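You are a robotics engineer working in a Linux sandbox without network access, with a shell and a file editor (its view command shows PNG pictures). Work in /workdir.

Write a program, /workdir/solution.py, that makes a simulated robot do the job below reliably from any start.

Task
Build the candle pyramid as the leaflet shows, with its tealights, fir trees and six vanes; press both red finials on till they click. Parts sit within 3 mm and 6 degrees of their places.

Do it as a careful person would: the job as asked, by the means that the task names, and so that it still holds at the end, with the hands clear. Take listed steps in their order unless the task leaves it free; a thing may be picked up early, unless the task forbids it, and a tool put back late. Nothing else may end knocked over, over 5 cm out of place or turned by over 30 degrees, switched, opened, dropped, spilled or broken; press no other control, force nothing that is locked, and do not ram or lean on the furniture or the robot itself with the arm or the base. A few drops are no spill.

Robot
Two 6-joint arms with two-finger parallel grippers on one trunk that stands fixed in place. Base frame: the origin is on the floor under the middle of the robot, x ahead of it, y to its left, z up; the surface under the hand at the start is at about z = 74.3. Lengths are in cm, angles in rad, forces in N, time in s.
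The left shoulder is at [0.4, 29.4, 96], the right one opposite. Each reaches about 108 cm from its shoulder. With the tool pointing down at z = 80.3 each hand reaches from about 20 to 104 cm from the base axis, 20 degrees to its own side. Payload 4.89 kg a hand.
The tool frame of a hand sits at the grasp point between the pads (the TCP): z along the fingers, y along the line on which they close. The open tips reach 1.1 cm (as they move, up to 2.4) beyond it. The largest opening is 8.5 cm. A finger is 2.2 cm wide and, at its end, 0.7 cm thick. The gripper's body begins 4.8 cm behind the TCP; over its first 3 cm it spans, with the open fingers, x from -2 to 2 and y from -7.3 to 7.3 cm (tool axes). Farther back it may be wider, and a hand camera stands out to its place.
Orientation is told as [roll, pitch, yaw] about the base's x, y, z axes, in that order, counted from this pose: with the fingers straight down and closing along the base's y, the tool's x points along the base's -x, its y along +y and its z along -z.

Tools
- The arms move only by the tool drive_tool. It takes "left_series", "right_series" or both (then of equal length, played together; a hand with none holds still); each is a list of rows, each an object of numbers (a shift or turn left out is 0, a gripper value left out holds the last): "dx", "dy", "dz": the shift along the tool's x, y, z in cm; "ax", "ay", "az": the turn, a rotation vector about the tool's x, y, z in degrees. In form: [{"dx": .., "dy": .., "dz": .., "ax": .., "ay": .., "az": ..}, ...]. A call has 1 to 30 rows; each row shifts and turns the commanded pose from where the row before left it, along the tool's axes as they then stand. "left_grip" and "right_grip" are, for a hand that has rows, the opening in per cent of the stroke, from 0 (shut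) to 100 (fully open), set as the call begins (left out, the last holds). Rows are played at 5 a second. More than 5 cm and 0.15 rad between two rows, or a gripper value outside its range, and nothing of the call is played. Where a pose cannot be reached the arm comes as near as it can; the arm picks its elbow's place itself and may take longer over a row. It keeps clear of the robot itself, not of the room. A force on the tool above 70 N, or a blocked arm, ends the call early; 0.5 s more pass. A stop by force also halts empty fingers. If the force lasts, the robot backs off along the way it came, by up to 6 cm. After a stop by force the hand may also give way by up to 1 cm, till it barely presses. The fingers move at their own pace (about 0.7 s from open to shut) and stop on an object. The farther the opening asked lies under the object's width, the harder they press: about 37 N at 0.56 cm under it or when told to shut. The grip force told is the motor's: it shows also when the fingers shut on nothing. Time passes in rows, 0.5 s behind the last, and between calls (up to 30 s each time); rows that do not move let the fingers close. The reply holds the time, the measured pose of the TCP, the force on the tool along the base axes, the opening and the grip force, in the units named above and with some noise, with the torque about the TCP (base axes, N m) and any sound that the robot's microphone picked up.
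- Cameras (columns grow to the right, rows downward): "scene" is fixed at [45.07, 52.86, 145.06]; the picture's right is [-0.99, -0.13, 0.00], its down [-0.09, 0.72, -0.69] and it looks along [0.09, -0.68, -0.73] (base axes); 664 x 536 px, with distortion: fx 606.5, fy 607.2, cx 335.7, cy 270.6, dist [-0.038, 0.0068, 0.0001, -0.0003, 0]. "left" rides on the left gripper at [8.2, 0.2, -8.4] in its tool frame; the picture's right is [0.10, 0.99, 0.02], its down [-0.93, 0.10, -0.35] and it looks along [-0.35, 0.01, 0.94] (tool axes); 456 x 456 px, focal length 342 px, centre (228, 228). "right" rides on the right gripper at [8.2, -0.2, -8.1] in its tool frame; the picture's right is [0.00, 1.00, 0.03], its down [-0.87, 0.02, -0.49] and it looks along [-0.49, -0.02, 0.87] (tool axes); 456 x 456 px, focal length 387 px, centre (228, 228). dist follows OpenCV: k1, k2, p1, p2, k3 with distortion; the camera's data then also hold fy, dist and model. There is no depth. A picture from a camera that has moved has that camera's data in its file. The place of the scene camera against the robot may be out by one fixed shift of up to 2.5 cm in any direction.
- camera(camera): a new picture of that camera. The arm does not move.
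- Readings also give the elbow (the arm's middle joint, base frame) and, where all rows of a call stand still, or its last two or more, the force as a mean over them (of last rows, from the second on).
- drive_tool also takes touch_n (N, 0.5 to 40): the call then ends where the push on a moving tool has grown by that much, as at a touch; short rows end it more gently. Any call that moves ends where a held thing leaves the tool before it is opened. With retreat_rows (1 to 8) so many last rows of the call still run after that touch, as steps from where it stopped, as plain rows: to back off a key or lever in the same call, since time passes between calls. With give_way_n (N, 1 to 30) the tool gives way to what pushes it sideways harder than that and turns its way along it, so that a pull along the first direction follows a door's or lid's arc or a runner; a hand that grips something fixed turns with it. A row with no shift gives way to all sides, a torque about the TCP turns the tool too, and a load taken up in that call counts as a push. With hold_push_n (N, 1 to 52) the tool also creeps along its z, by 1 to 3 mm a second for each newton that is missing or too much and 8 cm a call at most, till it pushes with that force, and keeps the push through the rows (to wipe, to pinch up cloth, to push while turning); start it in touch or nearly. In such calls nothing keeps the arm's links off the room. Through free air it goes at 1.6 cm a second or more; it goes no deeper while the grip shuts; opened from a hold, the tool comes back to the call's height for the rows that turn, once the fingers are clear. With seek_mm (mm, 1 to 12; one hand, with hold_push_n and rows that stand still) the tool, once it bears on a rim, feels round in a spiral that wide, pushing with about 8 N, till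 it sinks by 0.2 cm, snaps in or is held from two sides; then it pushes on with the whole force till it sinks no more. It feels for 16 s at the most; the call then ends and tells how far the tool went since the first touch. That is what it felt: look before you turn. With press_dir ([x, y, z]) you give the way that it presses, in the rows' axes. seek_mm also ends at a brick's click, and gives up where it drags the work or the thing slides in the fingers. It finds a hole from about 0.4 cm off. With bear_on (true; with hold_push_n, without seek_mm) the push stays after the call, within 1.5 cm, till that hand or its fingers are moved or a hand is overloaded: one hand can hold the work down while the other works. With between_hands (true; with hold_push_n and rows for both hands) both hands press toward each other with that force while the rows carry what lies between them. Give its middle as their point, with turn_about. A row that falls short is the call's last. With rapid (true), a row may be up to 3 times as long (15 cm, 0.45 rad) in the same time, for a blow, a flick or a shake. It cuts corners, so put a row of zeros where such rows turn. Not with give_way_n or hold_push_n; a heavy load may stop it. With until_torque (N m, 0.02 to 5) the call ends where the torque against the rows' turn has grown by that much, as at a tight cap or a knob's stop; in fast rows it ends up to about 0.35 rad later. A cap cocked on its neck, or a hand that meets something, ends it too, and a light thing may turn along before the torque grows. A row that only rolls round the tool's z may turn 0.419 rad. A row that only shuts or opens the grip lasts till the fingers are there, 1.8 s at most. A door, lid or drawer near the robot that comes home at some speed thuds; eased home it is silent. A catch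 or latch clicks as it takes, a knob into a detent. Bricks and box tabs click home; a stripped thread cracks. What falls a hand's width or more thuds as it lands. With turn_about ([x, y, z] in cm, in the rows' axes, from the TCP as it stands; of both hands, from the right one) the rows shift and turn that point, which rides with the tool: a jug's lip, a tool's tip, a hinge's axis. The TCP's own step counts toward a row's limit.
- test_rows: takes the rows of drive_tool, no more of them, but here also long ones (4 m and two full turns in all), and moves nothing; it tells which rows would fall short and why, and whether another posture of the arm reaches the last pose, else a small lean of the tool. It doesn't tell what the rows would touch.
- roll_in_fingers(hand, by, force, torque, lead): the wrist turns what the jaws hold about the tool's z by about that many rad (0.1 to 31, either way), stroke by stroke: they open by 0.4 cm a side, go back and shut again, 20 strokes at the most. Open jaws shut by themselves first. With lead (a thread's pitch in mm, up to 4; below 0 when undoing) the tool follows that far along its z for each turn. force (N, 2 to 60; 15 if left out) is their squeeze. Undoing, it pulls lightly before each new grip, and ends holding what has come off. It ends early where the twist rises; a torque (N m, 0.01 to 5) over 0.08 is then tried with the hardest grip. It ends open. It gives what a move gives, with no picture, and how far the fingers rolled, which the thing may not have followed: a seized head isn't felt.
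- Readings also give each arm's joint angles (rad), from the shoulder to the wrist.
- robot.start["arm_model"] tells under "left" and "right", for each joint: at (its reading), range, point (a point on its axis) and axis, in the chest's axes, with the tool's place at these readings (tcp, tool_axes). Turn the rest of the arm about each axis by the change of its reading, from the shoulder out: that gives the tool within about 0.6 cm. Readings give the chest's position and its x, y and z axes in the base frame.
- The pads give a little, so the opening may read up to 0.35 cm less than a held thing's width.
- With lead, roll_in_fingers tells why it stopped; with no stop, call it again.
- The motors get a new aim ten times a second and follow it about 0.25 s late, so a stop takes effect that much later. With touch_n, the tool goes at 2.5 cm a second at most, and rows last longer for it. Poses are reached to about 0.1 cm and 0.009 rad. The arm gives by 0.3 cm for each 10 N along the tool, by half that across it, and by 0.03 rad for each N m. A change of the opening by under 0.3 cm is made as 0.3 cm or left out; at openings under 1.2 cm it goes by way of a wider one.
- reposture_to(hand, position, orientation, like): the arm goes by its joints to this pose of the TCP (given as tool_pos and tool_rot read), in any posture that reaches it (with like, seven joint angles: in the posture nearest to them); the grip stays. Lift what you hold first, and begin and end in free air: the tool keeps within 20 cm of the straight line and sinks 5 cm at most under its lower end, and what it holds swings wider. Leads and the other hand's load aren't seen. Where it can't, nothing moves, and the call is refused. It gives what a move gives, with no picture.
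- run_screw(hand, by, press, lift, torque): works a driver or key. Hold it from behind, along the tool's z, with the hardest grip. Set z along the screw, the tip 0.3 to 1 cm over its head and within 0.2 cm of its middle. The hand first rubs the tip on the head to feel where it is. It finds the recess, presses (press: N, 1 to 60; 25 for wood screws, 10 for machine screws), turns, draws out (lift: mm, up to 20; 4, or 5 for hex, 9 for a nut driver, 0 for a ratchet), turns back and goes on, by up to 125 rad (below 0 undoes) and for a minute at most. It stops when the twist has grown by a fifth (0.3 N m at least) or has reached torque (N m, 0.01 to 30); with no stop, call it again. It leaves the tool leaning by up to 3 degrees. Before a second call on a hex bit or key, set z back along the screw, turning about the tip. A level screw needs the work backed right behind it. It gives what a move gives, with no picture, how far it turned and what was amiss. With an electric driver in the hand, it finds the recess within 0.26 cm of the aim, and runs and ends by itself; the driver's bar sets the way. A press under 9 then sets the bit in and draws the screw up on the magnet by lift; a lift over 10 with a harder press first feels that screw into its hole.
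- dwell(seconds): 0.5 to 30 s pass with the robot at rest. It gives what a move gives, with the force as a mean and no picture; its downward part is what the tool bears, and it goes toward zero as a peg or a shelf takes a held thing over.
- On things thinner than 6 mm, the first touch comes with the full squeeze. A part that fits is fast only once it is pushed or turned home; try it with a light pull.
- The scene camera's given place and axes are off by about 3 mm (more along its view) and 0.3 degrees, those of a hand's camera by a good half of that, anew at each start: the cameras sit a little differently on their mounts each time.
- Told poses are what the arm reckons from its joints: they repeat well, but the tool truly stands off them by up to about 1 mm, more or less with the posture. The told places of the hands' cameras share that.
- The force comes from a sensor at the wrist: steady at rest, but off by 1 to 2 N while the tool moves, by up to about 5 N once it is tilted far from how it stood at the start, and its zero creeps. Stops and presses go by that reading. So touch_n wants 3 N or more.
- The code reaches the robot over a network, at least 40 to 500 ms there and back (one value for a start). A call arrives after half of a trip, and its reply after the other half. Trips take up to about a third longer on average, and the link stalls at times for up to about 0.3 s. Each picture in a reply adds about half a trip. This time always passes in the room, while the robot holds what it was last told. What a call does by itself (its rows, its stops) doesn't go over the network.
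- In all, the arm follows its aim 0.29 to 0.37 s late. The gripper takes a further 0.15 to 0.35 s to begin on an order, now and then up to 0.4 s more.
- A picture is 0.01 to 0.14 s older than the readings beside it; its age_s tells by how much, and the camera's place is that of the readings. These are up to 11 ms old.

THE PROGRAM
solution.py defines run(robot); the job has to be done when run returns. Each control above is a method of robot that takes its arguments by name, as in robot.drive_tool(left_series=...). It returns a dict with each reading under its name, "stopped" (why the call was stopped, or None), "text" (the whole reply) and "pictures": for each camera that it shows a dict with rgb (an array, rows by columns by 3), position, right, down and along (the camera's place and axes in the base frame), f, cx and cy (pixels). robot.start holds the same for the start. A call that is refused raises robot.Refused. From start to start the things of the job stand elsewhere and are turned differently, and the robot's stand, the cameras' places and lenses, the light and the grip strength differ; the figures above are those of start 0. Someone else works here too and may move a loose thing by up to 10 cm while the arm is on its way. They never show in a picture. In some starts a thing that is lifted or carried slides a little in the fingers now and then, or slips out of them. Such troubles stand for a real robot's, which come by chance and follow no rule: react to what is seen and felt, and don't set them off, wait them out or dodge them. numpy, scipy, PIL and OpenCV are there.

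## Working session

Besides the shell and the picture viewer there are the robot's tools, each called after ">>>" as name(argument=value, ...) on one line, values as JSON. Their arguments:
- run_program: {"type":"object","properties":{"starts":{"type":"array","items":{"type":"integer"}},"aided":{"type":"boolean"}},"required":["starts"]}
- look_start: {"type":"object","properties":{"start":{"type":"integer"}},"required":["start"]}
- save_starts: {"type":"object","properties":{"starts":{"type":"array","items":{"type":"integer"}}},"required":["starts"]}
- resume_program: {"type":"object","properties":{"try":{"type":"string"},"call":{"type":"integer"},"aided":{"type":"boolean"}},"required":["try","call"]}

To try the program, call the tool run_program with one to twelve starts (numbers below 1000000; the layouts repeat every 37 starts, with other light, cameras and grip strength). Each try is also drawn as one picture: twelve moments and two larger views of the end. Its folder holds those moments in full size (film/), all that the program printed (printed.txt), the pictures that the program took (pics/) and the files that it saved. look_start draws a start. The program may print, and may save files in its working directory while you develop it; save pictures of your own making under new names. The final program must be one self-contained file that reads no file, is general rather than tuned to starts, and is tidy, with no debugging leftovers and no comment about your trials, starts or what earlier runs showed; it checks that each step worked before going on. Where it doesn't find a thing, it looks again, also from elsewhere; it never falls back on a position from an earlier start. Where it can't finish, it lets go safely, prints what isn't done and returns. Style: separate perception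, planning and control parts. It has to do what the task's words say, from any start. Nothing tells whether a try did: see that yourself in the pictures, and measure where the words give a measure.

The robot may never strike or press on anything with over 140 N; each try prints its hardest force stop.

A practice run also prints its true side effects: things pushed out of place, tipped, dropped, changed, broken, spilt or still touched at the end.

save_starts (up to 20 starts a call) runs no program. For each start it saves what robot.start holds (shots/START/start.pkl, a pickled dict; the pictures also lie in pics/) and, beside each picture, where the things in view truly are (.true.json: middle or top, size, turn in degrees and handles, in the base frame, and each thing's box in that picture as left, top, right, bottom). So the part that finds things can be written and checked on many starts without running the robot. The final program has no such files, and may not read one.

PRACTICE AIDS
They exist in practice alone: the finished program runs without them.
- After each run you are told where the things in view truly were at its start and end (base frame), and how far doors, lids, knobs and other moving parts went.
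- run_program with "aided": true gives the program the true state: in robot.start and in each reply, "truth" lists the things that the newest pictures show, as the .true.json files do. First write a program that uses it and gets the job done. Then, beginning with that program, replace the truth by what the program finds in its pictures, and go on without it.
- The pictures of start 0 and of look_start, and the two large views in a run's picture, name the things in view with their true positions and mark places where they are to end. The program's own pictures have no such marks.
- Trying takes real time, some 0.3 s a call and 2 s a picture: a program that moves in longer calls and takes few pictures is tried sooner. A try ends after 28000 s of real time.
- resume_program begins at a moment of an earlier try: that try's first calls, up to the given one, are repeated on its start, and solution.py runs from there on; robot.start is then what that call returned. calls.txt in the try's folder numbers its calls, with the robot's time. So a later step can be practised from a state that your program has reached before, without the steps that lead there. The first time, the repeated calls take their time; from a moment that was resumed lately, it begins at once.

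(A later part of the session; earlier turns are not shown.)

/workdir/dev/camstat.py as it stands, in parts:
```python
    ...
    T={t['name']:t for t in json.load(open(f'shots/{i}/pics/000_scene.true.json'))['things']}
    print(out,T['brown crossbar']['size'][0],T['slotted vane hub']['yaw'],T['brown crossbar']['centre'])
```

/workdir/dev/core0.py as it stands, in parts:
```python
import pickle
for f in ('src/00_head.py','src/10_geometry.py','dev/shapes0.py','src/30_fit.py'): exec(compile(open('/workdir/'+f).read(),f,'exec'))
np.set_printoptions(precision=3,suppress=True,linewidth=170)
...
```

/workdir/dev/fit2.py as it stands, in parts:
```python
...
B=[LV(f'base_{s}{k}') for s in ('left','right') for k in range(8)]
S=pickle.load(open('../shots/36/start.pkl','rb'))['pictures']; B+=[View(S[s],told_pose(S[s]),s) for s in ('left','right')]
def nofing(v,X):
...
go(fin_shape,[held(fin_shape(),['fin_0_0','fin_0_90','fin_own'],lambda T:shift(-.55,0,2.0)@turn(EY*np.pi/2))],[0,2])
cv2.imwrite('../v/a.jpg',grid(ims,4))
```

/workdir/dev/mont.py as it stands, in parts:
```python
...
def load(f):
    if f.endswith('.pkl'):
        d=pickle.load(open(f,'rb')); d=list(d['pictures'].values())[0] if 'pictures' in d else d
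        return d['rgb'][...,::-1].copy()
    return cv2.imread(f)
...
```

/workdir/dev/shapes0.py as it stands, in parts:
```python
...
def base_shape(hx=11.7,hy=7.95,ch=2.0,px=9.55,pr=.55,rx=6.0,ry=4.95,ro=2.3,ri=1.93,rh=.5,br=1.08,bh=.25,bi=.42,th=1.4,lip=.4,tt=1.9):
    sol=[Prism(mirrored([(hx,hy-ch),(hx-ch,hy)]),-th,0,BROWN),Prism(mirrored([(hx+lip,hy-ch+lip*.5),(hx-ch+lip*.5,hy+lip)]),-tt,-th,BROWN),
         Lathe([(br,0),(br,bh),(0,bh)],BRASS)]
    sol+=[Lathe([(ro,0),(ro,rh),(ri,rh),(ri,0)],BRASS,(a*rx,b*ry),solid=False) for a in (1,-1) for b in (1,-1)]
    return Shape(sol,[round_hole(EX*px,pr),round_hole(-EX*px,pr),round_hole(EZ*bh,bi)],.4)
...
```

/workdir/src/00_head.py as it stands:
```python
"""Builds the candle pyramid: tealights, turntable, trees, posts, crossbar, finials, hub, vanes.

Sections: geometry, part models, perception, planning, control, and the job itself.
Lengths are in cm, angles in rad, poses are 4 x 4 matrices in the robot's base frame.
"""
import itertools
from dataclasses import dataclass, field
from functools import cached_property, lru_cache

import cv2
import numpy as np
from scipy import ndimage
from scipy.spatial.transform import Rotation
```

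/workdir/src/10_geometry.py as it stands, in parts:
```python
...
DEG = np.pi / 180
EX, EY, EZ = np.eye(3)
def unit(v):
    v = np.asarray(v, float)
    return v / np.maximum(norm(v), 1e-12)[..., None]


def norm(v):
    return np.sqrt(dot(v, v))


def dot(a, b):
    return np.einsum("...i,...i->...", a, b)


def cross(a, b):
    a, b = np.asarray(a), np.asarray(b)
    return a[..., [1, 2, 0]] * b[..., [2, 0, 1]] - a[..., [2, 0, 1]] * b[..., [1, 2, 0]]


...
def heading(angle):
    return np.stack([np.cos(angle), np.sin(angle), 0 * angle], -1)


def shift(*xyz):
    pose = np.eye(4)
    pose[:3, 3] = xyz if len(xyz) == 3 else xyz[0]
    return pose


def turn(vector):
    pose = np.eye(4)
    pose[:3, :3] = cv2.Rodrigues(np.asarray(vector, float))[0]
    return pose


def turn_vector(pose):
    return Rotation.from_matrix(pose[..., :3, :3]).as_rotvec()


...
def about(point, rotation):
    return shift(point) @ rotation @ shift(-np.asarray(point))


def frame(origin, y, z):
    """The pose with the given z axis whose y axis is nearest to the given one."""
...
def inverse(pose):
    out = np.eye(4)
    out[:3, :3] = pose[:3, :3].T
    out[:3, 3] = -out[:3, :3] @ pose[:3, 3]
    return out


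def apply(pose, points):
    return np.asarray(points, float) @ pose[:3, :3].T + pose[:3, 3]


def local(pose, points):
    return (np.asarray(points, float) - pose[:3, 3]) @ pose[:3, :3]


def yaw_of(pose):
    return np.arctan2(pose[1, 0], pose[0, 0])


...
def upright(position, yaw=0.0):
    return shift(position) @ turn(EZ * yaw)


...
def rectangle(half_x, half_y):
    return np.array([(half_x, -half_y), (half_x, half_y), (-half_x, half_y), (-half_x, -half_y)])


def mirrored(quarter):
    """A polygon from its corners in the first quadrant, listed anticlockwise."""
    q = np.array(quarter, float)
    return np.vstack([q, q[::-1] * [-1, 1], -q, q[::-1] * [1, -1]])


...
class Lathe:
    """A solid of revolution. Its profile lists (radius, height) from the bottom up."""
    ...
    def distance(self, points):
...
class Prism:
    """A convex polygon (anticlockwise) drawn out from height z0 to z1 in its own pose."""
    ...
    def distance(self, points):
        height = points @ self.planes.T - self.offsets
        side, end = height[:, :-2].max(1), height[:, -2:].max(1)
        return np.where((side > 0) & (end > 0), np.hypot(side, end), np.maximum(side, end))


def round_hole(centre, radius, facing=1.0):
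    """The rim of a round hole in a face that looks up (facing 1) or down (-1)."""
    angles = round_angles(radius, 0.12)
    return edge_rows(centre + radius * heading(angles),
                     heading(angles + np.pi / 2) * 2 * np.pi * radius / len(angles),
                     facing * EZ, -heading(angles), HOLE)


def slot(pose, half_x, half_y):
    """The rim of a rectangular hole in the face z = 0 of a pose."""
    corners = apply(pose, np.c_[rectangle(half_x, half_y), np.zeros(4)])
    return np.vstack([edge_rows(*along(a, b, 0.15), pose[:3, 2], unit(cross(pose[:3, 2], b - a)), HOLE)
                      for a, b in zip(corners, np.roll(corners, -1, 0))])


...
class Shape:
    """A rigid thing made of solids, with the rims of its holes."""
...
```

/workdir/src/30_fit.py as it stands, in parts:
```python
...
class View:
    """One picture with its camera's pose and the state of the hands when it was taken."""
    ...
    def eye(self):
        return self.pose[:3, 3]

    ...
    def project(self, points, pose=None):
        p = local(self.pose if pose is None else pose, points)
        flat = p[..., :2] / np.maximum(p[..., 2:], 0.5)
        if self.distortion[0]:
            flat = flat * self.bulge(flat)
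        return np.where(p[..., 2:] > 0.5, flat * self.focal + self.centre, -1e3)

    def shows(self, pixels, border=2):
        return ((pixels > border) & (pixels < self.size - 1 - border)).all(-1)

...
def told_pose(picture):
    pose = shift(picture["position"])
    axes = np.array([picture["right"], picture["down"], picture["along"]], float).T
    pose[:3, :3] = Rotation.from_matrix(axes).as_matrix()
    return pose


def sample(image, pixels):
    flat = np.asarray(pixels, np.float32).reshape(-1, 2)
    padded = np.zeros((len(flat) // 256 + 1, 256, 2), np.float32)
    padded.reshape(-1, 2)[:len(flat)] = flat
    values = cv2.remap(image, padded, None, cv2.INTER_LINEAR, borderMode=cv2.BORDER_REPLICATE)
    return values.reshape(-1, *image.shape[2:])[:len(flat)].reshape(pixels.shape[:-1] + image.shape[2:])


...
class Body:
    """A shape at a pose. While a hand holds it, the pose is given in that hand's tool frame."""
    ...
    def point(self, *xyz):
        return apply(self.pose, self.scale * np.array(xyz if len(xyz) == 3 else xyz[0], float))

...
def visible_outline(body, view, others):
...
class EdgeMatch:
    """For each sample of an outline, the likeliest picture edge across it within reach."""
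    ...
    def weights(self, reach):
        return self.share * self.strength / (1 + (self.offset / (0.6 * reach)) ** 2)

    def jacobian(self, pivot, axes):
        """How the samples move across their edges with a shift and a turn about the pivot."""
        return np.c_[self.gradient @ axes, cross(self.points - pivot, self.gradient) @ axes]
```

View /workdir/v/a.jpg

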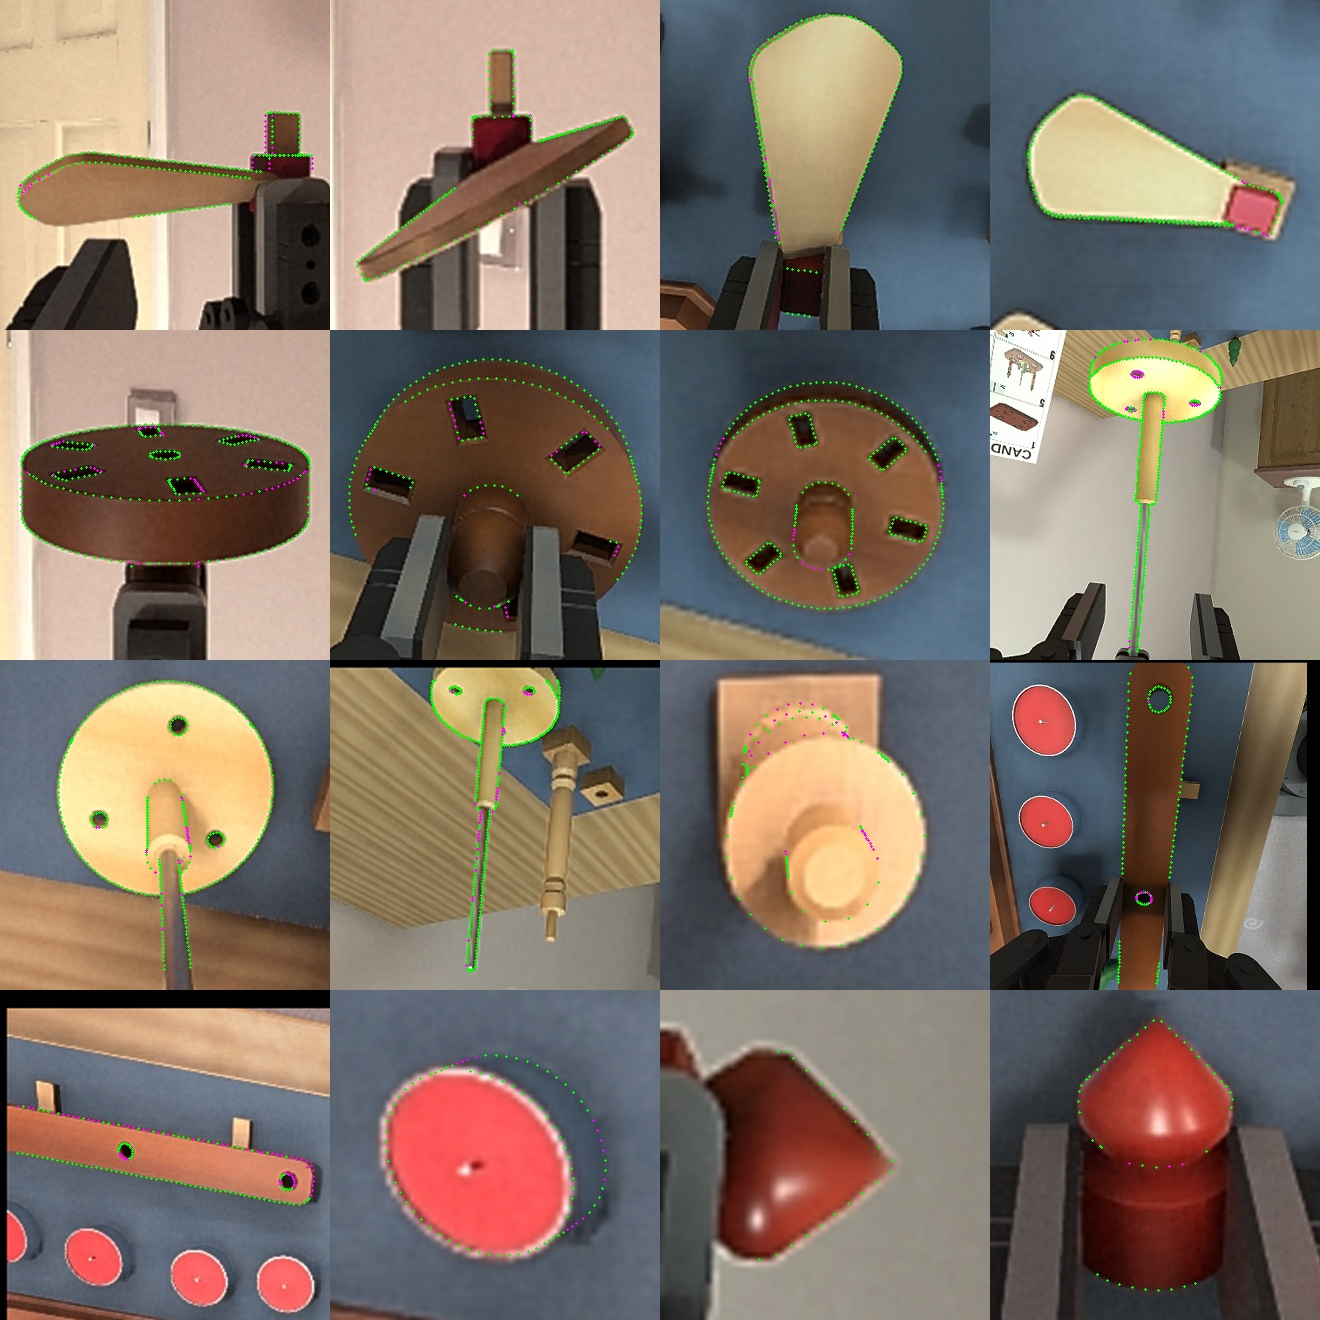

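```bash
cd /workdir
cd dev && cat > lay.py <<'E'
from core0 import *
import os,json
exec(open('shapes0.py').read())
BASE=base_shape(hx=11.778, hy=7.906, ch=1.915, px=9.625, pr=0.530, rx=5.985, ry=4.925, ro=2.263, ri=1.960, rh=0.512, br=1.032, bh=0.267, bi=0.361, th=1.407, lip=0.351, tt=1.9)
def find(views):
    g=np.stack(np.meshgrid(np.arange(25,110,.5),np.arange(-55,55,.5),[76.3],indexing='ij'),-1)[:,:,0]
    tot=0;cnt=0
    for v in views:
        f=v.rgb.astype(np.float32); w=np.tanh(6*np.log((f[...,0]+30)/(f[...,2]+30))); px=v.project(g); k=v.shows(px)
        tot=tot+sample(w,px)*k; cnt=cnt+k
    m=(tot/np.maximum(cnt,1)).astype(np.float32); best=(-9,)
    o=np.stack(np.mgrid[-36:37,-36:37],-1)*.5
    for yaw in np.arange(-130,-49,3)*DEG:
        x=o@heading(yaw)[:2]; y=o@heading(yaw+np.pi/2)[:2]
        ins=(abs(x)<11.5)&(abs(y)<7.7); out=(abs(x)<15)&(y<8.5)&(y>-11.5)&~((abs(x)<12.3)&(abs(y)<8.4))
        r=cv2.filter2D(m,-1,(ins/ins.sum()-out/out.sum()).astype(np.float32)); k=np.unravel_index(r.argmax(),r.shape)
        if r[k]>best[0]: best=(r[k],g[k],yaw)
    return best
def fit1(b,vs,reaches):
    J=np.zeros((len(vs),6))
    for reach in reaches:
        N=7+6*len(vs); H=np.zeros((N,N)); g=np.zeros(N); ms=[]
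        for i,v in enumerate(vs):
            cam=v.pose@shift(J[i,:3])@turn(J[i,3:]); ol=visible_outline(b,v,[])
            if len(ol.points)<5: continue
            m=EdgeMatch(b,ol,v,cam,reach); A=np.zeros((len(m.offset),N)); A[:,:6]=m.jacobian(b.pose[:3,3],np.eye(3)); A[:,7+6*i:13+6*i]=-m.jacobian(cam[:3,3],cam[:3,:3])
            w=m.weights(reach)/(reach*.5)**2; H+=A.T@(A*w[:,None]); g+=A.T@(w*m.offset); ms.append(m)
        sig=np.r_[3,3,1e-3,1e-4,1e-4,1,1,np.ravel([[1.2 if v.camera=='scene' else .15]*3+[.2*DEG]*3 for v in vs])]
        x=np.linalg.solve(H+np.diag(sig**-2),g-np.r_[np.zeros(7),J.ravel()]/sig**2)
        b.pose=shift(x[:3])@about(b.pose[:3,3],turn(x[3:6]))@b.pose; J+=x[7:].reshape(-1,6)
    for v,j in zip(vs,J): v.pose=v.pose@shift(j[:3])@turn(j[3:])
    return np.mean(np.concatenate([abs(m.offset)<1 for m in ms]))
ims=[];res={}
for i in range(37):
    if not os.path.exists(f'../shots/{i}/start.pkl'): continue
    S=pickle.load(open(f'../shots/{i}/start.pkl','rb'))['pictures']; vs=[View(S[s],told_pose(S[s]),s) for s in ('scene','left','right')]
    T={t['name']:t for t in json.load(open(f'../shots/{i}/pics/000_scene.true.json'))['things']}
    s=T['brown crossbar']['size'][0]/22.0; zm=T['slotted vane hub']['foot_top_z'][0]
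    sc,p,yaw=find(vs); b=Body(BASE,upright([p[0],p[1],zm+1.9*s],yaw),s); q=fit1(b,vs,[14,10,8,6,4,3,2,1.5])
    print(i,'%.2f %.2f'%(sc,q),b.pose[:3,3].round(1),'%.1f'%(yaw_of(b.pose)/DEG),'s %.3f'%s,(local(b.pose,T['turntable with spindle']['centre'])/s).round(2),(local(b.pose,T['brown crossbar']['centre'])/s).round(1),(local(b.pose,T['slotted vane hub']['centre'])/s).round(1))
    g=np.stack(np.meshgrid(np.arange(-50,66,.25),np.arange(36,-38,-.25),[-1.9]),-1)[:,:,0]
    ims.append(sample(vs[0].rgb[...,::-1].copy(),vs[0].project(b.point(g)))); res[i]=(b.pose,s,[v.pose for v in vs])
pickle.dump(res,open('lay.pkl','wb'))
im=cv2.resize(np.mean(ims,0).astype(np.uint8),None,fx=3,fy=3,interpolation=cv2.INTER_CUBIC)
for x in range(-50,66,10): cv2.line(im,((x+50)*12,0),((x+50)*12,999),(0,255,255),1); cv2.putText(im,str(x),((x+50)*12,12),0,.5,(0,0,255))
for y in range(-30,36,10): cv2.line(im,(0,(36-y)*12),(1999,(36-y)*12),(0,255,255),1); cv2.putText(im,str(y),(0,(36-y)*12),0,.5,(0,0,255))
cv2.imwrite('../v/a.jpg',im)
E
OMP_NUM_THREADS=1 python3 lay.py
```

```text
0 1.50 0.85 [ 57.7 -17.3  77.1] -99.4 s 1.014 [-20.6    4.22   8.26] [ -1.6 -19.5  -0.5] [19.9  5.1  0.1]
1 1.59 0.85 [67.5 -5.  76.2] -93.2 s 0.973 [-20.75   3.98   8.28] [  1.1 -20.4  -0.6] [26.7  3.5  0.1]
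2 1.71 0.89 [ 59.2 -11.7  76.5] -93.1 s 1.000 [-20.73   4.04   8.3 ] [  1.4 -21.   -0.6] [19.8  5.1  0.1]
3 1.44 0.71 [72.1 -2.9 77.5] -78.4 s 0.973 [-20.82   3.72   8.28] [ -0.5 -19.6  -0.6] [31.3  8.6  0.1]
4 1.74 0.90 [72.5  0.3 77.3] -79.0 s 0.977 [-20.63   3.83   8.33] [ -1.5 -18.9  -0.5] [26.8  5.6  0.1]
5 1.61 0.74 [51.9 -0.2 77.1] -84.8 s 1.014 [-20.98   3.72   8.26] [ -1.1 -20.2  -0.5] [29.   7.1  0.1]
6 1.77 0.87 [59.4  4.  75.8] -86.1 s 0.991 [-20.96   3.63   8.29] [  1.1 -21.4  -0.6] [19.5  4.6  0. ]
7 1.40 0.79 [77.7 -2.6 76.4] -76.7 s 1.032 [-20.52   3.94   8.28] [ -1.3 -18.4  -0.5] [28.5  5.4  0. ]
8 1.64 0.78 [58.   0.5 76.3] -78.2 s 1.009 [-20.8    4.14   8.31] [  0.2 -18.6  -0.5] [25.4  6.4  0.1]
9 1.56 0.83 [53.7 -7.7 75.8] -81.4 s 0.986 [-21.09   4.01   8.34] [ -1.6 -19.8  -0.5] [27.8  7.3  0.1]
10 1.29 0.84 [72.8 -3.6 77.4] -88.8 s 0.973 [-20.75   4.33   8.28] [  0.8 -18.9  -0.5] [30.8  8.   0.2]
11 1.44 0.85 [77.4  5.2 76.4] -84.3 s 0.977 [-20.92   4.44   8.23] [ -1.8 -18.4  -0.6] [19.7  5.2  0. ]
12 1.59 0.83 [50.2 -1.3 76.5] -89.5 s 0.986 [-33.1  -15.02   8.24] [  0.  -19.8  -0.6] [28.1 10.2  0.1]
13 1.35 0.84 [67.6  6.9 76.7] -76.2 s 1.000 [-20.81   3.99   8.3 ] [ -0.7 -20.9  -0.6] [28.1  7.   0.1]
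14 1.80 0.91 [ 51.4 -13.7  76.7] -96.2 s 1.009 [-24.81 -22.23   8.21] [  0.4 -20.5  -0.5] [19.5  4.7  0.1]
16 1.63 0.87 [56.5 -6.2 75.8] -81.3 s 0.964 [-20.64   4.11   8.27] [  0.2 -19.9  -0.6] [19.9  5.2  0.1]
17 1.58 0.80 [84.4 -2.5 76.9] -84.0 s 0.959 [-20.7    3.9    8.21] [  1.7 -19.7  -0.5] [20.   4.8  0.1]
18 1.64 0.88 [74.3 -3.7 77.4] -90.9 s 1.009 [-20.61   3.99   8.31] [  0.1 -20.   -0.5] [28.7  9.6  0.1]
19 1.59 0.79 [57.6 -9.4 77.7] -91.6 s 0.991 [-21.04   3.84   8.29] [  1.4 -19.   -0.6] [28.8 10.3  0. ]
20 1.77 0.92 [60.5 -8.  77.3] -84.8 s 0.995 [-20.72   3.85   8.25] [ -1.7 -19.1  -0.6] [27.   4.1  0. ]
21 1.62 0.89 [54.8  9.1 77.4] -89.9 s 0.968 [-20.87   3.9    8.22] [ -0.  -20.   -0.6] [28.   6.7  0.1]
22 1.56 0.85 [70.9  3.  77.5] -92.3 s 0.973 [-20.74   4.01   8.28] [ -1.8 -18.7  -0.6] [26.5  4.7  0.1]
23 1.54 0.81 [76.2  8.5 77. ] -83.1 s 0.959 [-20.6    4.01   8.21] [ -0.8 -20.8  -0.5] [20.1  5.   0.1]
24 1.29 0.79 [56.3 15.4 76. ] -76.0 s 0.982 [-20.71   4.14   8.29] [  2.2 -18.8  -0.6] [26.8  9.6  0. ]
25 1.40 0.87 [60.9  1.4 77. ] -79.0 s 1.036 [-23.61  -5.64   8.14] [ -0.5 -21.   -0.5] [26.6  6.5  0. ]
26 1.37 0.74 [63.9 -6.6 76.2] -96.7 s 0.991 [-20.53   3.9    8.29] [  3.1 -19.7  -0.5] [29.9  8.1  0.1]
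27 1.87 0.81 [48.8 -3.5 75.9] -93.0 s 1.005 [-20.86   3.85   8.25] [  0.6 -19.   -0.6] [28.9  7.2 -0. ]
28 1.76 0.95 [ 57.4 -18.   76.1] -98.6 s 0.973 [-20.82   4.36   8.28] [  1.5 -19.4  -0.6] [29.1  7.3  0.1]
29 1.51 0.82 [81.9  2.4 76.7] -78.3 s 0.968 [-20.7    3.7    8.33] [ -1.4 -19.1  -0.6] [19.8  4.7  0.1]
30 1.33 0.84 [ 57.5 -21.4  77.7] -100.0 s 1.018 [-28.72 -21.34   8.12] [ -1.1 -20.8  -0.6] [19.8  4.8  0.1]
32 1.62 0.94 [63.3 -5.9 77.4] -99.0 s 1.032 [-20.91   4.11   8.28] [ -0.1 -18.5  -0.5] [19.7  5.2  0.1]
33 1.76 0.88 [78.  -1.6 76. ] -77.7 s 0.968 [-20.72   4.1    8.33] [  0.  -19.9  -0.6] [37.4  1.5  0.1]
34 1.33 0.72 [79.2 -2.  77.4] -75.1 s 0.982 [-20.79   4.08   8.29] [  1.1 -19.   -0.6] [19.8  5.   0. ]
35 1.62 0.95 [66.3  8.4 76.6] -81.1 s 1.018 [-20.66   4.13   8.31] [  0.1 -19.8  -0.5] [30.5  6.2  0.2]
36 1.49 0.90 [67.2 -5.7 76.1] -101.3 s 1.000 [-20.81   3.88   8.3 ] [  0.6 -19.3  -0.6] [19.8  4.8  0.1]
```

View /workdir/v/a.jpg

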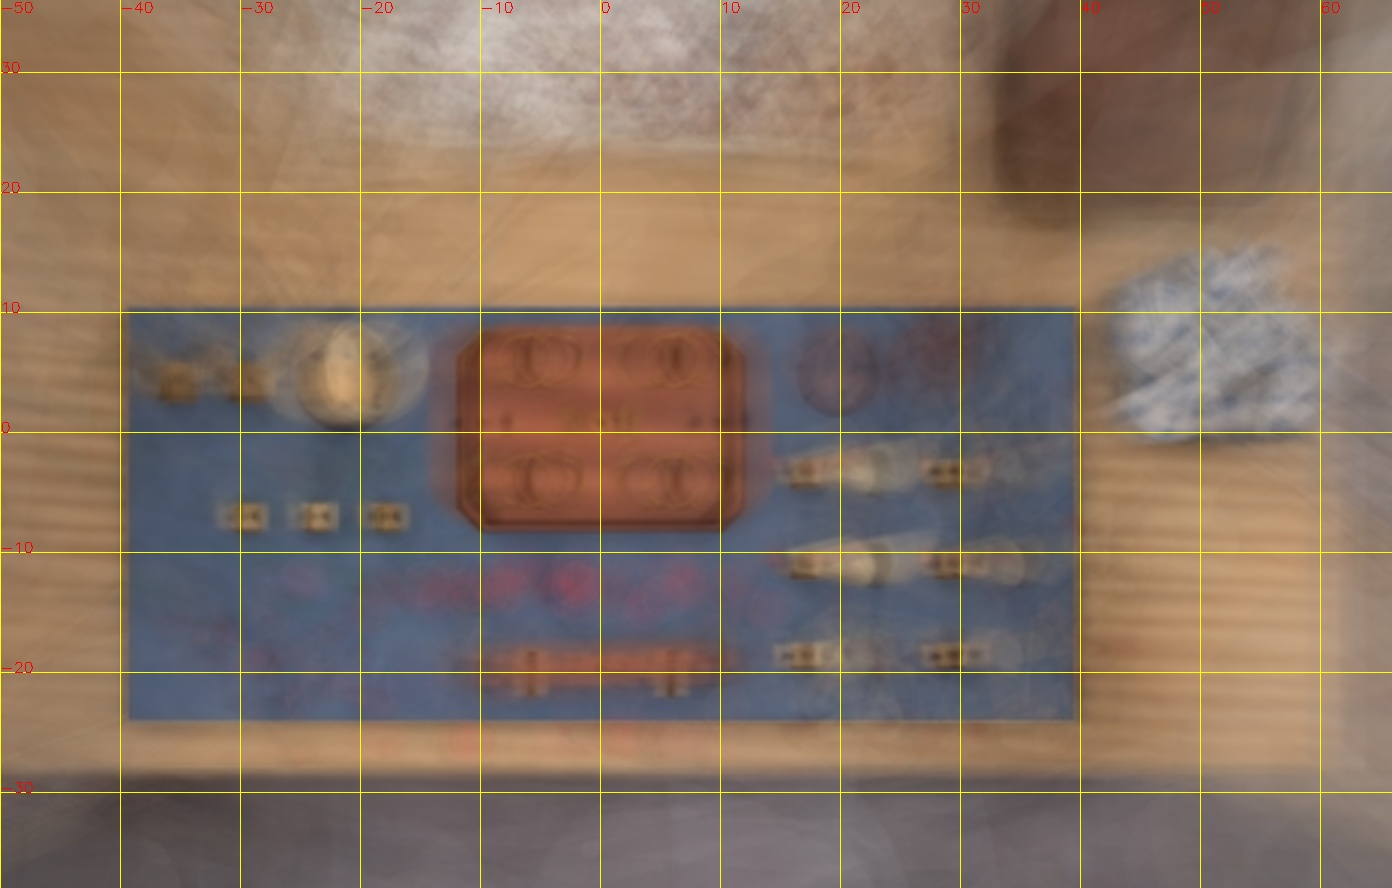

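```bash
cd /workdir
cat > src/20_models.py <<'E'

# ============================================================================ part models
# Every part has its z axis upward as it stands in the pyramid. The whole kit shares one
# scale, which is measured on the base plate.

WOOD, BROWN, RED, GREEN, BRASS, STEEL, HOLE, FELT, BLACK = range(9)

POST_X = 9.625
RING_CENTRES = [(a * 5.985, b * 4.925) for b in (1, -1) for a in (-1, 1)]
BEARING_TOP = 0.27
DISC_FOOT, DISC_TOP, SPINDLE_TOP = 1.6, 2.57, 20.19
TREE_HOLES = [2.72 * heading((120 * k - 90) * DEG) + DISC_TOP * EZ for k in range(3)]
TREE_PEG = 0.85
POST_PEG, POST_SHOULDER, POST_TOP = 1.3, 13.32, 15.52
BAR_HEIGHT = 1.16
HUB_DISC = 1.31
SLOTS = [turn(EZ * 60 * k * DEG) @ shift(2.618, 0, HUB_DISC) for k in range(6)]
TENON, BLOCK_TOP = 1.27, 1.66
BLADE = shift(0, 0, 0.943) @ turn(EX * 27.7 * DEG)
FINIAL_TOP = 3.05
MAT_Z, TABLE_Z = -1.9, -2.8


def base_shape():
    plate = [Prism(mirrored([(11.778, 5.99), (9.863, 7.906)]), -1.41, 0, BROWN),
             Prism(mirrored([(12.13, 6.17), (10.04, 8.26)]), MAT_Z, -1.41, BROWN),
             Lathe([(1.03, 0), (1.03, BEARING_TOP), (0, BEARING_TOP)], BRASS)]
    rings = [Lathe([(2.263, 0), (2.263, 0.51), (1.96, 0.51), (1.96, 0)], BRASS, centre, solid=False)
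             for centre in RING_CENTRES]
    return Shape(plate + rings, [round_hole(side * POST_X * EX, 0.53) for side in (1, -1)], 0.4)


def tealight_shape():
    return Shape([Lathe([(0, 0), (1.85, 0), (1.85, 1.45)], STEEL),
                  Lathe([(1.78, 1.45), (1.78, 1.55), (0, 1.55)], RED)])


def turntable_shape():
    return Shape([Lathe([(0, 0), (0.2, 0), (0.285, 0.12), (0.285, DISC_FOOT)], STEEL),
                  Lathe([(0, DISC_FOOT), (4.16, DISC_FOOT), (4.16, DISC_TOP), (0.666, DISC_TOP),
                         (0.666, 9.35), (0.45, 9.55), (0, 9.55)], WOOD),
                  Lathe([(0.285, 9.55), (0.285, 19.98), (0.12, SPINDLE_TOP), (0, SPINDLE_TOP)], STEEL)],
                 [round_hole(hole, 0.33) for hole in TREE_HOLES])


def tree_shape():
    return Shape([Lathe([(0, 0), (0.21, 0), (0.283, 0.07), (0.283, TREE_PEG)], WOOD),
                  Lathe([(0, TREE_PEG), (0.665, TREE_PEG), (0.665, 1.62)], BROWN),
                  Lathe([(0, 1.62), (1.147, 1.62), (1.147, 2.5), (0.61, 3.36), (0.968, 3.36), (0.968, 3.62),
                         (0.45, 4.57), (0.69, 4.57), (0.69, 4.85), (0, 6.24)], GREEN)], spacing=0.15)


def post_shape():
    return Shape([Lathe([(0, 0), (0.4, 0), (0.48, 0.08), (0.48, POST_PEG), (0.958, POST_PEG), (0.958, 2.68),
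                         (0.7, 2.96), (0.9, 3.51), (0.67, 4.01), (0.862, 4.71), (0.862, 10.2), (0.68, 10.9),
                         (0.9, 11.4), (0.68, 11.87), (0.958, 12.12), (0.958, POST_SHOULDER),
                         (0.383, POST_SHOULDER), (0.383, 15.42), (0.28, POST_TOP), (0, POST_TOP)], WOOD)])


def crossbar_shape():
    corner = [10.28, 0.54] + 0.695 * heading(np.array([0, 30, 60, 90]) * DEG)[:, :2]
    holes = [round_hole(np.array([x, 0, z]), 0.44, facing)
             for x in (-POST_X, 0, POST_X) for z, facing in ((BAR_HEIGHT, 1), (0, -1))]
    return Shape([Prism(mirrored(corner), 0, BAR_HEIGHT, BROWN)], holes, 0.3)


def finial_shape():
    return Shape([Lathe([(0, 0), (0.94, 0), (0.94, 1.18), (0.6, 1.45), (0.85, 1.77), (0.87, 2.05),
                         (0.58, 2.41), (0, FINIAL_TOP)], RED)], [round_hole(np.zeros(3), 0.42, -1)], 0.15)


def hub_shape():
    underside = shift(0, 0, -HUB_DISC) @ turn(EX * np.pi)
    holes = [slot(pose @ face, 0.523, 0.296) for pose in SLOTS for face in (np.eye(4), underside)]
    return Shape([Lathe([(0, 0), (3.555, 0), (3.555, HUB_DISC), (0.844, HUB_DISC), (0.844, 3.54),
                         (0.51, 3.96), (0, 3.96)], BROWN)], holes + [round_hole(np.zeros(3), 0.38, -1)])


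def vane_shape():
    half = np.array([(7.298, 0.327), (7.1, 0.9), (6.621, 1.667), (6.36, 1.923), (5.95, 2.02), (0.45, 0.69)])
    return Shape([Prism(rectangle(0.733, 0.548), 0, BLOCK_TOP, RED),
                  Prism(rectangle(0.458, 0.222), -TENON, 0, WOOD),
                  Prism(np.vstack([half, half[::-1] * [1, -1]]), -0.12, 0.12, WOOD, BLADE)], spacing=0.15)


BASE = base_shape()
SHAPES = {"tealight": tealight_shape(), "turntable": turntable_shape(), "tree": tree_shape(),
          "post": post_shape(), "crossbar": crossbar_shape(), "finial": finial_shape(),
          "hub": hub_shape(), "vane": vane_shape()}
COUNTS = {"tealight": 4, "turntable": 1, "tree": 3, "post": 2, "crossbar": 1, "finial": 2, "hub": 1, "vane": 6}


def box(x0, x1, y0, y1, z0, z1, paint=WOOD):
    return Prism(np.array([(x1, y0), (x1, y1), (x0, y1), (x0, y0)], float), z0, z1, paint)


def board_shapes():
    """The kit's board with its holders, in the frame of the base plate that is fixed to it."""
    holders = [(x, y, 1.1, 0.9, 1.35) for x in (16.85, 28.7) for y in (-3.95, -11.7, -19.3)]
    holders += [(x, -7.5, 0.95, 0.95, 0.95) for x in (-17.8, -23.7, -29.6)]
    holders += [(x, 3.5, 1.15, 1.15, 1.4) for x in (-29.5, -35.3)] + [(-20.8, 4.0, 1.4, 1.4, 1.7)]
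    holders += [(x, -20.1, 0.5, 2.0, 0.8) for x in (-5.9, 5.9)]
    return ([Shape([box(-39.6, 39.6, -24.2, 10.5, TABLE_Z, MAT_Z, FELT)], spacing=2.0)]
            + [Shape([box(x - a, x + a, y - b, y + b, MAT_Z, MAT_Z + h)]) for x, y, a, b, h in holders])


def keep_out_shapes():
    """Room left for the table, the leaflet's stand, the tray and the cloth, in the same frame."""
    leaflet = Prism(np.array([(22, TABLE_Z), (60, TABLE_Z), (60, 30), (33, 30)], float), -30, 30, WOOD,
                    frame(np.zeros(3), EZ, EX))
    return [Shape([solid], spacing=5.0) for solid in (
        box(-70, 70, -29.5, 60, TABLE_Z - 4, TABLE_Z), leaflet, box(32, 62, 17, 50, TABLE_Z, 0),
        box(43, 62, 0, 15, TABLE_Z, 1.5))]


def tip_reach(opening):
    """How far the finger tips stand beyond the TCP; the linkage swings them out as they close."""
    return np.sqrt(5.715 ** 2 - (opening / 2 - 0.57) ** 2) - 3.28


@lru_cache(maxsize=None)
def finger_shape(opening):
    tip, gap = tip_reach(opening), opening / 2
    solids = []
    for half_x, y0, y1, z0, z1 in ((1.1, gap, gap + 0.7, tip - 3.75, tip),
                                   (0.8, gap + 0.7, gap + 1.4, tip - 4.5, tip - 0.6),
                                   (1.9, gap, gap + 3.3, tip - 7.5, tip - 4.0),
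                                   (2.0, 0, 7.2, -10, -4.8), (4.0, 0, 4.2, -28, -8)):
        solids += [box(-half_x, half_x, y0, y1, z0, z1, BLACK), box(-half_x, half_x, -y1, -y0, z0, z1, BLACK)]
    return Shape(solids, spacing=2.0)


@lru_cache(maxsize=None)
def hand_spheres(opening):
    """Spheres (x, y, z, radius) that fill the gripper and its camera, in the tool frame."""
    tip, gap = tip_reach(opening), opening / 2
    finger = [(x, gap + 0.35, tip - back, 0.35)
              for x in (-0.75, -0.25, 0.25, 0.75) for back in (0.35, 0.95, 1.7, 2.5, 3.4)]
    finger += [(0, gap + 0.75, tip - back, 0.72) for back in (1.25, 2.3, 3.4)]
    finger += [(x, gap + 0.8, tip - 4.7, 0.8) for x in (-1.1, 1.1)]
    knuckle, elbow = np.array([gap + 2.2, tip - 5.3]), np.array([5.3 + 0.23 * gap, -6.6 - 0.5 * gap])
    finger += [(x, *(knuckle + k * (elbow - knuckle)), 1.1) for x in (-0.6, 0.6) for k in (0, 0.35, 0.7, 1)]
    finger += [(0, 1.2, -6.7, 2.0), (0, 2.5, -8.5, 2.1)]
    body = [(0, 0, z, 4.2) for z in (-12, -15, -18, -21, -24, -27)]
    body += [(-5, 0, -9.4, 1.9), (-5, 0, -11.5, 1.9), (8.2, 0, -9.9, 2.3), (5.6, 0, -11.2, 1.5)]
    return np.vstack([finger, np.array(finger) * [1, -1, 1, 1], body])

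E
cat > src/50_kinematics.py <<'E'

# ============================================================================ planning

TOOL_DOWN = np.diag([-1.0, 1.0, -1.0])
SIDES = ("left", "right")


class Setback(Exception):
    """A step did not work out; the job looks again and tries anew."""


def other(side):
    return SIDES[side == "left"]


def tool_pose(position, angles):
    pose = shift(position)
    pose[:3, :3] = Rotation.from_euler("xyz", angles).as_matrix() @ TOOL_DOWN
    return pose


def carried(poses, points):
    """Points of a tool frame (n x 3), for each of many poses."""
    return points @ poses[:, :3, :3].transpose(0, 2, 1) + poses[:, None, :3, 3]


class Kinematics:
    """Closed-form joint angles of one arm, elbow up. The right arm mirrors the left one."""

    def __init__(self, side, start):
        model = start["arm_model"][side]
        points, axes = np.array(model["point"]), np.array(model["axis"])
        self.mirror = np.array([1.0, 1.0 if side == "left" else -1.0, 1.0])
        self.root = np.array(start["chest position"]) + points[0]
        self.upper = norm(cross(points[3] - points[1], axes[1]))
        self.fore = norm(cross(points[4] - points[3], axes[1]))
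        self.aside = abs(dot(points[5] - points[0], axes[1]))
        self.neck = abs(dot(points[6] - points[5], axes[5]))
        self.tool = abs(dot(model["tcp"] - points[5], axes[6]))

    def solve(self, poses):
        """Per pose: swing, pitch, roll and spin of the tool, shoulder and elbow angle."""
        poses = np.reshape(poses, (-1, 4, 4))
        axes = poses[:, :3, :3] * self.mirror * self.mirror[:, None] @ TOOL_DOWN
        wrist = (poses[:, :3, 3] - self.root) * self.mirror + self.tool * axes[:, :, 2]
        spread = np.maximum(norm(wrist[:, :2]), self.aside + 0.1)
        swing = np.arctan2(wrist[:, 1], wrist[:, 0]) + np.arcsin(self.aside / spread)
        ahead, across = heading(swing), heading(swing + np.pi / 2)
        pitch = np.arctan2(dot(ahead, axes[:, :, 2]), axes[:, 2, 2])
        roll = -np.arcsin(np.clip(dot(across, axes[:, :, 2]), -1, 1))
        spin = np.arctan2(dot(across, axes[:, :, 0]), dot(across, axes[:, :, 1]))
        out, up = dot(wrist, ahead) - self.neck * np.cos(pitch), wrist[:, 2] + self.neck * np.sin(pitch)
        cosine = (out ** 2 + up ** 2 - self.upper ** 2 - self.fore ** 2) / (2 * self.upper * self.fore)
        elbow = np.arccos(np.clip(cosine, -1, 1))
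        shoulder = np.arctan2(out, up) - np.arctan2(self.fore * np.sin(elbow),
                                                    self.upper + self.fore * np.cos(elbow))
        return np.stack([swing, pitch, roll, spin, shoulder, elbow], 1)

    def slack(self, poses):
        """How far each pose keeps from joint limits and singular postures; below 0 it is out."""
        swing, pitch, roll, spin, shoulder, elbow = self.solve(poses).T
        wrist = shoulder + elbow - pitch
        return np.min([1.6 - abs(swing), 1.75 - abs(pitch), 1.3 - abs(roll), 2.98 - abs(spin),
                       shoulder + 0.9, 1.85 - shoulder, elbow - 0.2, 2.8 - elbow, wrist + 0.2, 4.5 - wrist], 0)

    def spheres(self, poses, opening):
        """Centres (poses x n x 3) and radii of spheres that fill the hand and the arm."""
        poses = np.reshape(poses, (-1, 4, 4))
        swing, pitch, _, _, shoulder, elbow = self.solve(poses).T[..., None]
        ahead, across = heading(swing[:, 0]), heading(swing[:, 0] + np.pi / 2)
        bend = self.upper * (np.sin(shoulder) * ahead + np.cos(shoulder) * EZ)
        fore = self.fore * (np.sin(shoulder + elbow) * ahead + np.cos(shoulder + elbow) * EZ)
        neck = np.cos(pitch) * ahead - np.sin(pitch) * EZ
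        links = [(bend + fore - self.aside * across + k * neck, 5.0) for k in (-3, 3)]
        links += [(bend + fore + k * across, 5.0) for k in (-6, 2)]
        links += [(bend + k * fore - 0.7 * across, 5.0) for k in (0.85, 0.68, 0.51, 0.34, 0.17)]
        links += [(bend - 2 * across, 7.0)] + [(k * bend - 14.5 * across, 7.5) for k in (1, 0.75, 0.5, 0.25, 0)]
        arm = np.stack([centre for centre, _ in links], 1) * self.mirror + self.root
        hand = hand_spheres(round(opening, 1))
        return np.hstack([carried(poses, hand[:, :3]), arm]), np.r_[hand[:, 3], [r for _, r in links]]

    def coordinates(self, pose):
        return np.r_[pose[:3, 3], self.solve(pose)[0, :4]]

    def poses(self, coordinates):
        swing = Rotation.from_euler("z", coordinates[:, 3:4])
        axes = (swing * Rotation.from_euler("YXZ", coordinates[:, 4:])).as_matrix() @ TOOL_DOWN
        poses = np.tile(np.eye(4), (len(coordinates), 1, 1))
        poses[:, :3, :3] = axes * self.mirror * self.mirror[:, None]
        poses[:, :3, 3] = coordinates[:, :3]
        return poses

    def travel(self, pose, goals):
        """Roughly the seconds that it takes from a pose to each goal."""
        goals = np.reshape(goals, (-1, 4, 4))
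        swing, pitch, roll, spin = (self.solve(goals) - self.solve(pose)).T[:4]
        turning = np.sqrt((swing + spin) ** 2 + pitch ** 2 + roll ** 2)
        return np.maximum(turning / 0.7, norm(goals[:, :3, 3] - pose[:3, 3]) / 23)

    def route(self, waypoints):
        """Poses one row apart through the waypoints, with rounded corners and soft ends."""
        knots = [self.coordinates(pose) for pose in waypoints]
        fine = np.vstack([np.linspace(a, b, 12) for a, b in zip(knots, knots[1:])])
        poses = self.poses(fine)
        turns = norm(turn_vector(poses[:-1, :3, :3].transpose(0, 2, 1) @ poses[1:, :3, :3]))
        clock = np.r_[0, np.cumsum(np.maximum(norm(np.diff(fine[:, :3], axis=0)) / 4.7, turns / 0.14) + 1e-9)]
        ticks = np.linspace(-1, clock[-1] + 1, int(np.ceil(clock[-1])) + 3)[1:, None] + np.linspace(-1, 1, 7)
        return self.poses(np.stack([np.interp(ticks, clock, column).mean(1) for column in fine.T], 1))


def clearances(bodies, centres, radii, beyond=3.0):
    """For each sphere its distance from the nearest body, capped at beyond."""
    points = centres.reshape(-1, 3)
    radii = np.broadcast_to(radii, centres.shape[:-1]).ravel()
    gaps = np.full(len(points), beyond)
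    for body in bodies:
        low, high = body.shape.bounds
        inside = local(body.pose, points) / body.scale
        near = body.scale * np.maximum(low - inside, inside - high).max(1) - radii < gaps
        if near.any():
            gaps[near] = np.minimum(gaps[near], body.scale * body.shape.distance(inside[near]) - radii[near])
    return gaps.reshape(centres.shape[:-1])


def sphere_gaps(centres, radii, others, other_radii):
    """For each sphere its distance from the nearest of some other spheres."""
    others = others.reshape(-1, len(other_radii), 3)
    other_radii, others = np.tile(other_radii, len(others)), others.reshape(-1, 3)
    squares = dot(centres, centres)[..., None] + dot(others, others) - 2 * centres @ others.T
    return (np.sqrt(np.maximum(squares, 0)) - other_radii).min(-1) - radii

E
cat > dev/survey0.py <<'E'
import pickle,time
def find_base(views):
    g=np.stack(np.meshgrid(np.arange(25,110,.5),np.arange(-55,55,.5),[76.6],indexing='ij'),-1)[:,:,0]
    tot=0;cnt=0
    for v in views:
        f=v.rgb.astype(np.float32); w=np.tanh(6*np.log((f[...,0]+30)/(f[...,2]+30))); px=v.project(g); k=v.shows(px)
        tot=tot+sample(w,px)*k; cnt=cnt+k
    m=(tot/np.maximum(cnt,1)).astype(np.float32); best=(-9,)
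    o=np.stack(np.mgrid[-36:37,-36:37],-1)*.5
    for yaw in np.arange(-130,-49,3)*DEG:
        x=o@heading(yaw)[:2]; y=o@heading(yaw+np.pi/2)[:2]
        ins=(abs(x)<11.5)&(abs(y)<7.7); out=(abs(x)<15)&(y<8.5)&(y>-11.5)&~((abs(x)<12.3)&(abs(y)<8.4))
        r=cv2.filter2D(m,-1,(ins/ins.sum()-out/out.sum()).astype(np.float32)); k=np.unravel_index(r.argmax(),r.shape)
        if r[k]>best[0]: best=(r[k],g[k],yaw)
    return upright(best[1],best[2])
def run(robot):
    t0=time.time(); print('wall',t0%10000)
    S=robot.start; kin={s:Kinematics(s,S) for s in SIDES}
    cmd={s:tool_pose(S[s+'_tool_pos'],S[s+'_tool_rot']) for s in SIDES}
    mount={s:inverse(cmd[s])@told_pose(S['pictures'][s]) for s in SIDES}
    st={'rep':S}; log=[]
    def go(s,*way,**kw):
        ps=kin[s].route([cmd[s],*way]); rows=[]
        if kin[s].slack(ps).min()<0: print('bad route',kin[s].slack(ps).min())
        for p in ps:
            d=inverse(cmd[s])@p; cmd[s]=p; rows.append(dict(zip(('dx','dy','dz','ax','ay','az'),map(float,[*d[:3,3],*turn_vector(d)/DEG]))))
        for k in range(0,len(rows),30): rep=robot.drive_tool(**{s+'_series':rows[k:k+30]},**kw)
        st['rep']=rep
    def snap(s,tag):
        pic=robot.camera(camera=s)['pictures'][s]; rep=st['rep']
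        log.append((s,tag,pic,{k:v for k,v in rep.items() if k!='pictures'}))
        if s!='scene':
            T=told_pose(pic)@inverse(mount[s]); M=tool_pose(rep[s+'_tool_pos'],rep[s+'_tool_rot'])
            print(s,tag,rep['time_s'],rep['stopped'],(M-cmd[s])[:3,3].round(2),(T-cmd[s])[:3,3].round(2),(turn_vector(T@inverse(cmd[s]))/DEG).round(2),(kin[s].solve(M)[0,[4,5,3]]-np.array(rep[s+'_joint angles'])[[1,3,6]]).round(3))
    base=find_base([View(p,told_pose(p),c) for c,p in S['pictures'].items()])
    rest={s:tool_pose([42,36*kin[s].mirror[1],112],[0,0,0]) for s in SIDES}
    for s in SIDES: go(s,shift(0,0,112-cmd[s][2,3])@cmd[s],rest[s]); snap(s,'rest')
    snap('scene','rest')
    for s in SIDES:
        m=kin[s].mirror[1]
        for tag,(x,y),d,ang in (('end0',(32,-8),46,(0,18,0)),('end1',(30,-10),44,(-12,-12,0)),('mid',(10,-12),42,(0,12,0)),('cal0',(0,-3),40,(0,-12,-80)),('cal1',(0,0),24,(0,-22,0)),('cal2',(0,-3),38,(0,12,90))):
            for fall in np.arange(0,60,4):
                R=turn(EZ*(yaw_of(base)+np.pi/2))@turn(-EY*fall*DEG)@tool_pose([0,0,0],np.array(ang)*[m,1,m]*DEG)
                c=R@mount[s]; P=shift(apply(base,[-m*x,y,0])-d*unit(c[:3,2]-.1*c[:3,1])-c[:3,3])@R
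                if kin[s].slack(P)[0]>.15: break
            if fall: print('fall',fall)
            go(s,P,**({s+'_grip':25 if tag=='cal2' else 100})); snap(s,tag)
        go(s,rest[s])
    pickle.dump(dict(start=S,log=log,base=base,mount=mount),open('survey.pkl','wb'))
    print('wall',time.time()%10000,time.process_time())
E
cat src/00_head.py src/10_geometry.py src/20_models.py src/30_fit.py src/50_kinematics.py dev/survey0.py > solution.py; python3 -c "
import solution as s,pickle
S=pickle.load(open('shots/0/start.pkl','rb'))
for d in s.SIDES:
    k=s.Kinematics(d,S); T=s.tool_pose(S[d+'_tool_pos'],S[d+'_tool_rot']); print(vars(k),k.solve(T).round(3),S[d+'_joint angles'],abs(k.poses(k.coordinates(T)[None])-T).max())
"
```

```text
{'mirror': array([1., 1., 1.]), 'root': array([ 6.  , 42.01, 96.01]), 'upper': np.float64(42.50081132410307), 'fore': np.float64(39.19335376657303), 'aside': np.float64(13.403188), 'neck': np.float64(10.006839000000005), 'tool': np.float64(24.202642000000004)} [[-0.418  0.    -0.     0.418  0.27   1.378]] [0.417, 0.269, 0.0, 1.379, 1.648, 1.571, 0.417] 1.6653345369377348e-16
{'mirror': array([ 1., -1.,  1.]), 'root': array([  6.  , -41.99,  96.01]), 'upper': np.float64(42.50180182277604), 'fore': np.float64(39.203167532904715), 'aside': np.float64(13.401243000000001), 'neck': np.float64(9.996414000000005), 'tool': np.float64(24.196728)} [[ 0.285  0.    -0.    -0.285 -0.031  1.947]] [-0.284, -0.031, 0.0, 1.946, 1.915, 1.571, -0.284] 0.0
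```

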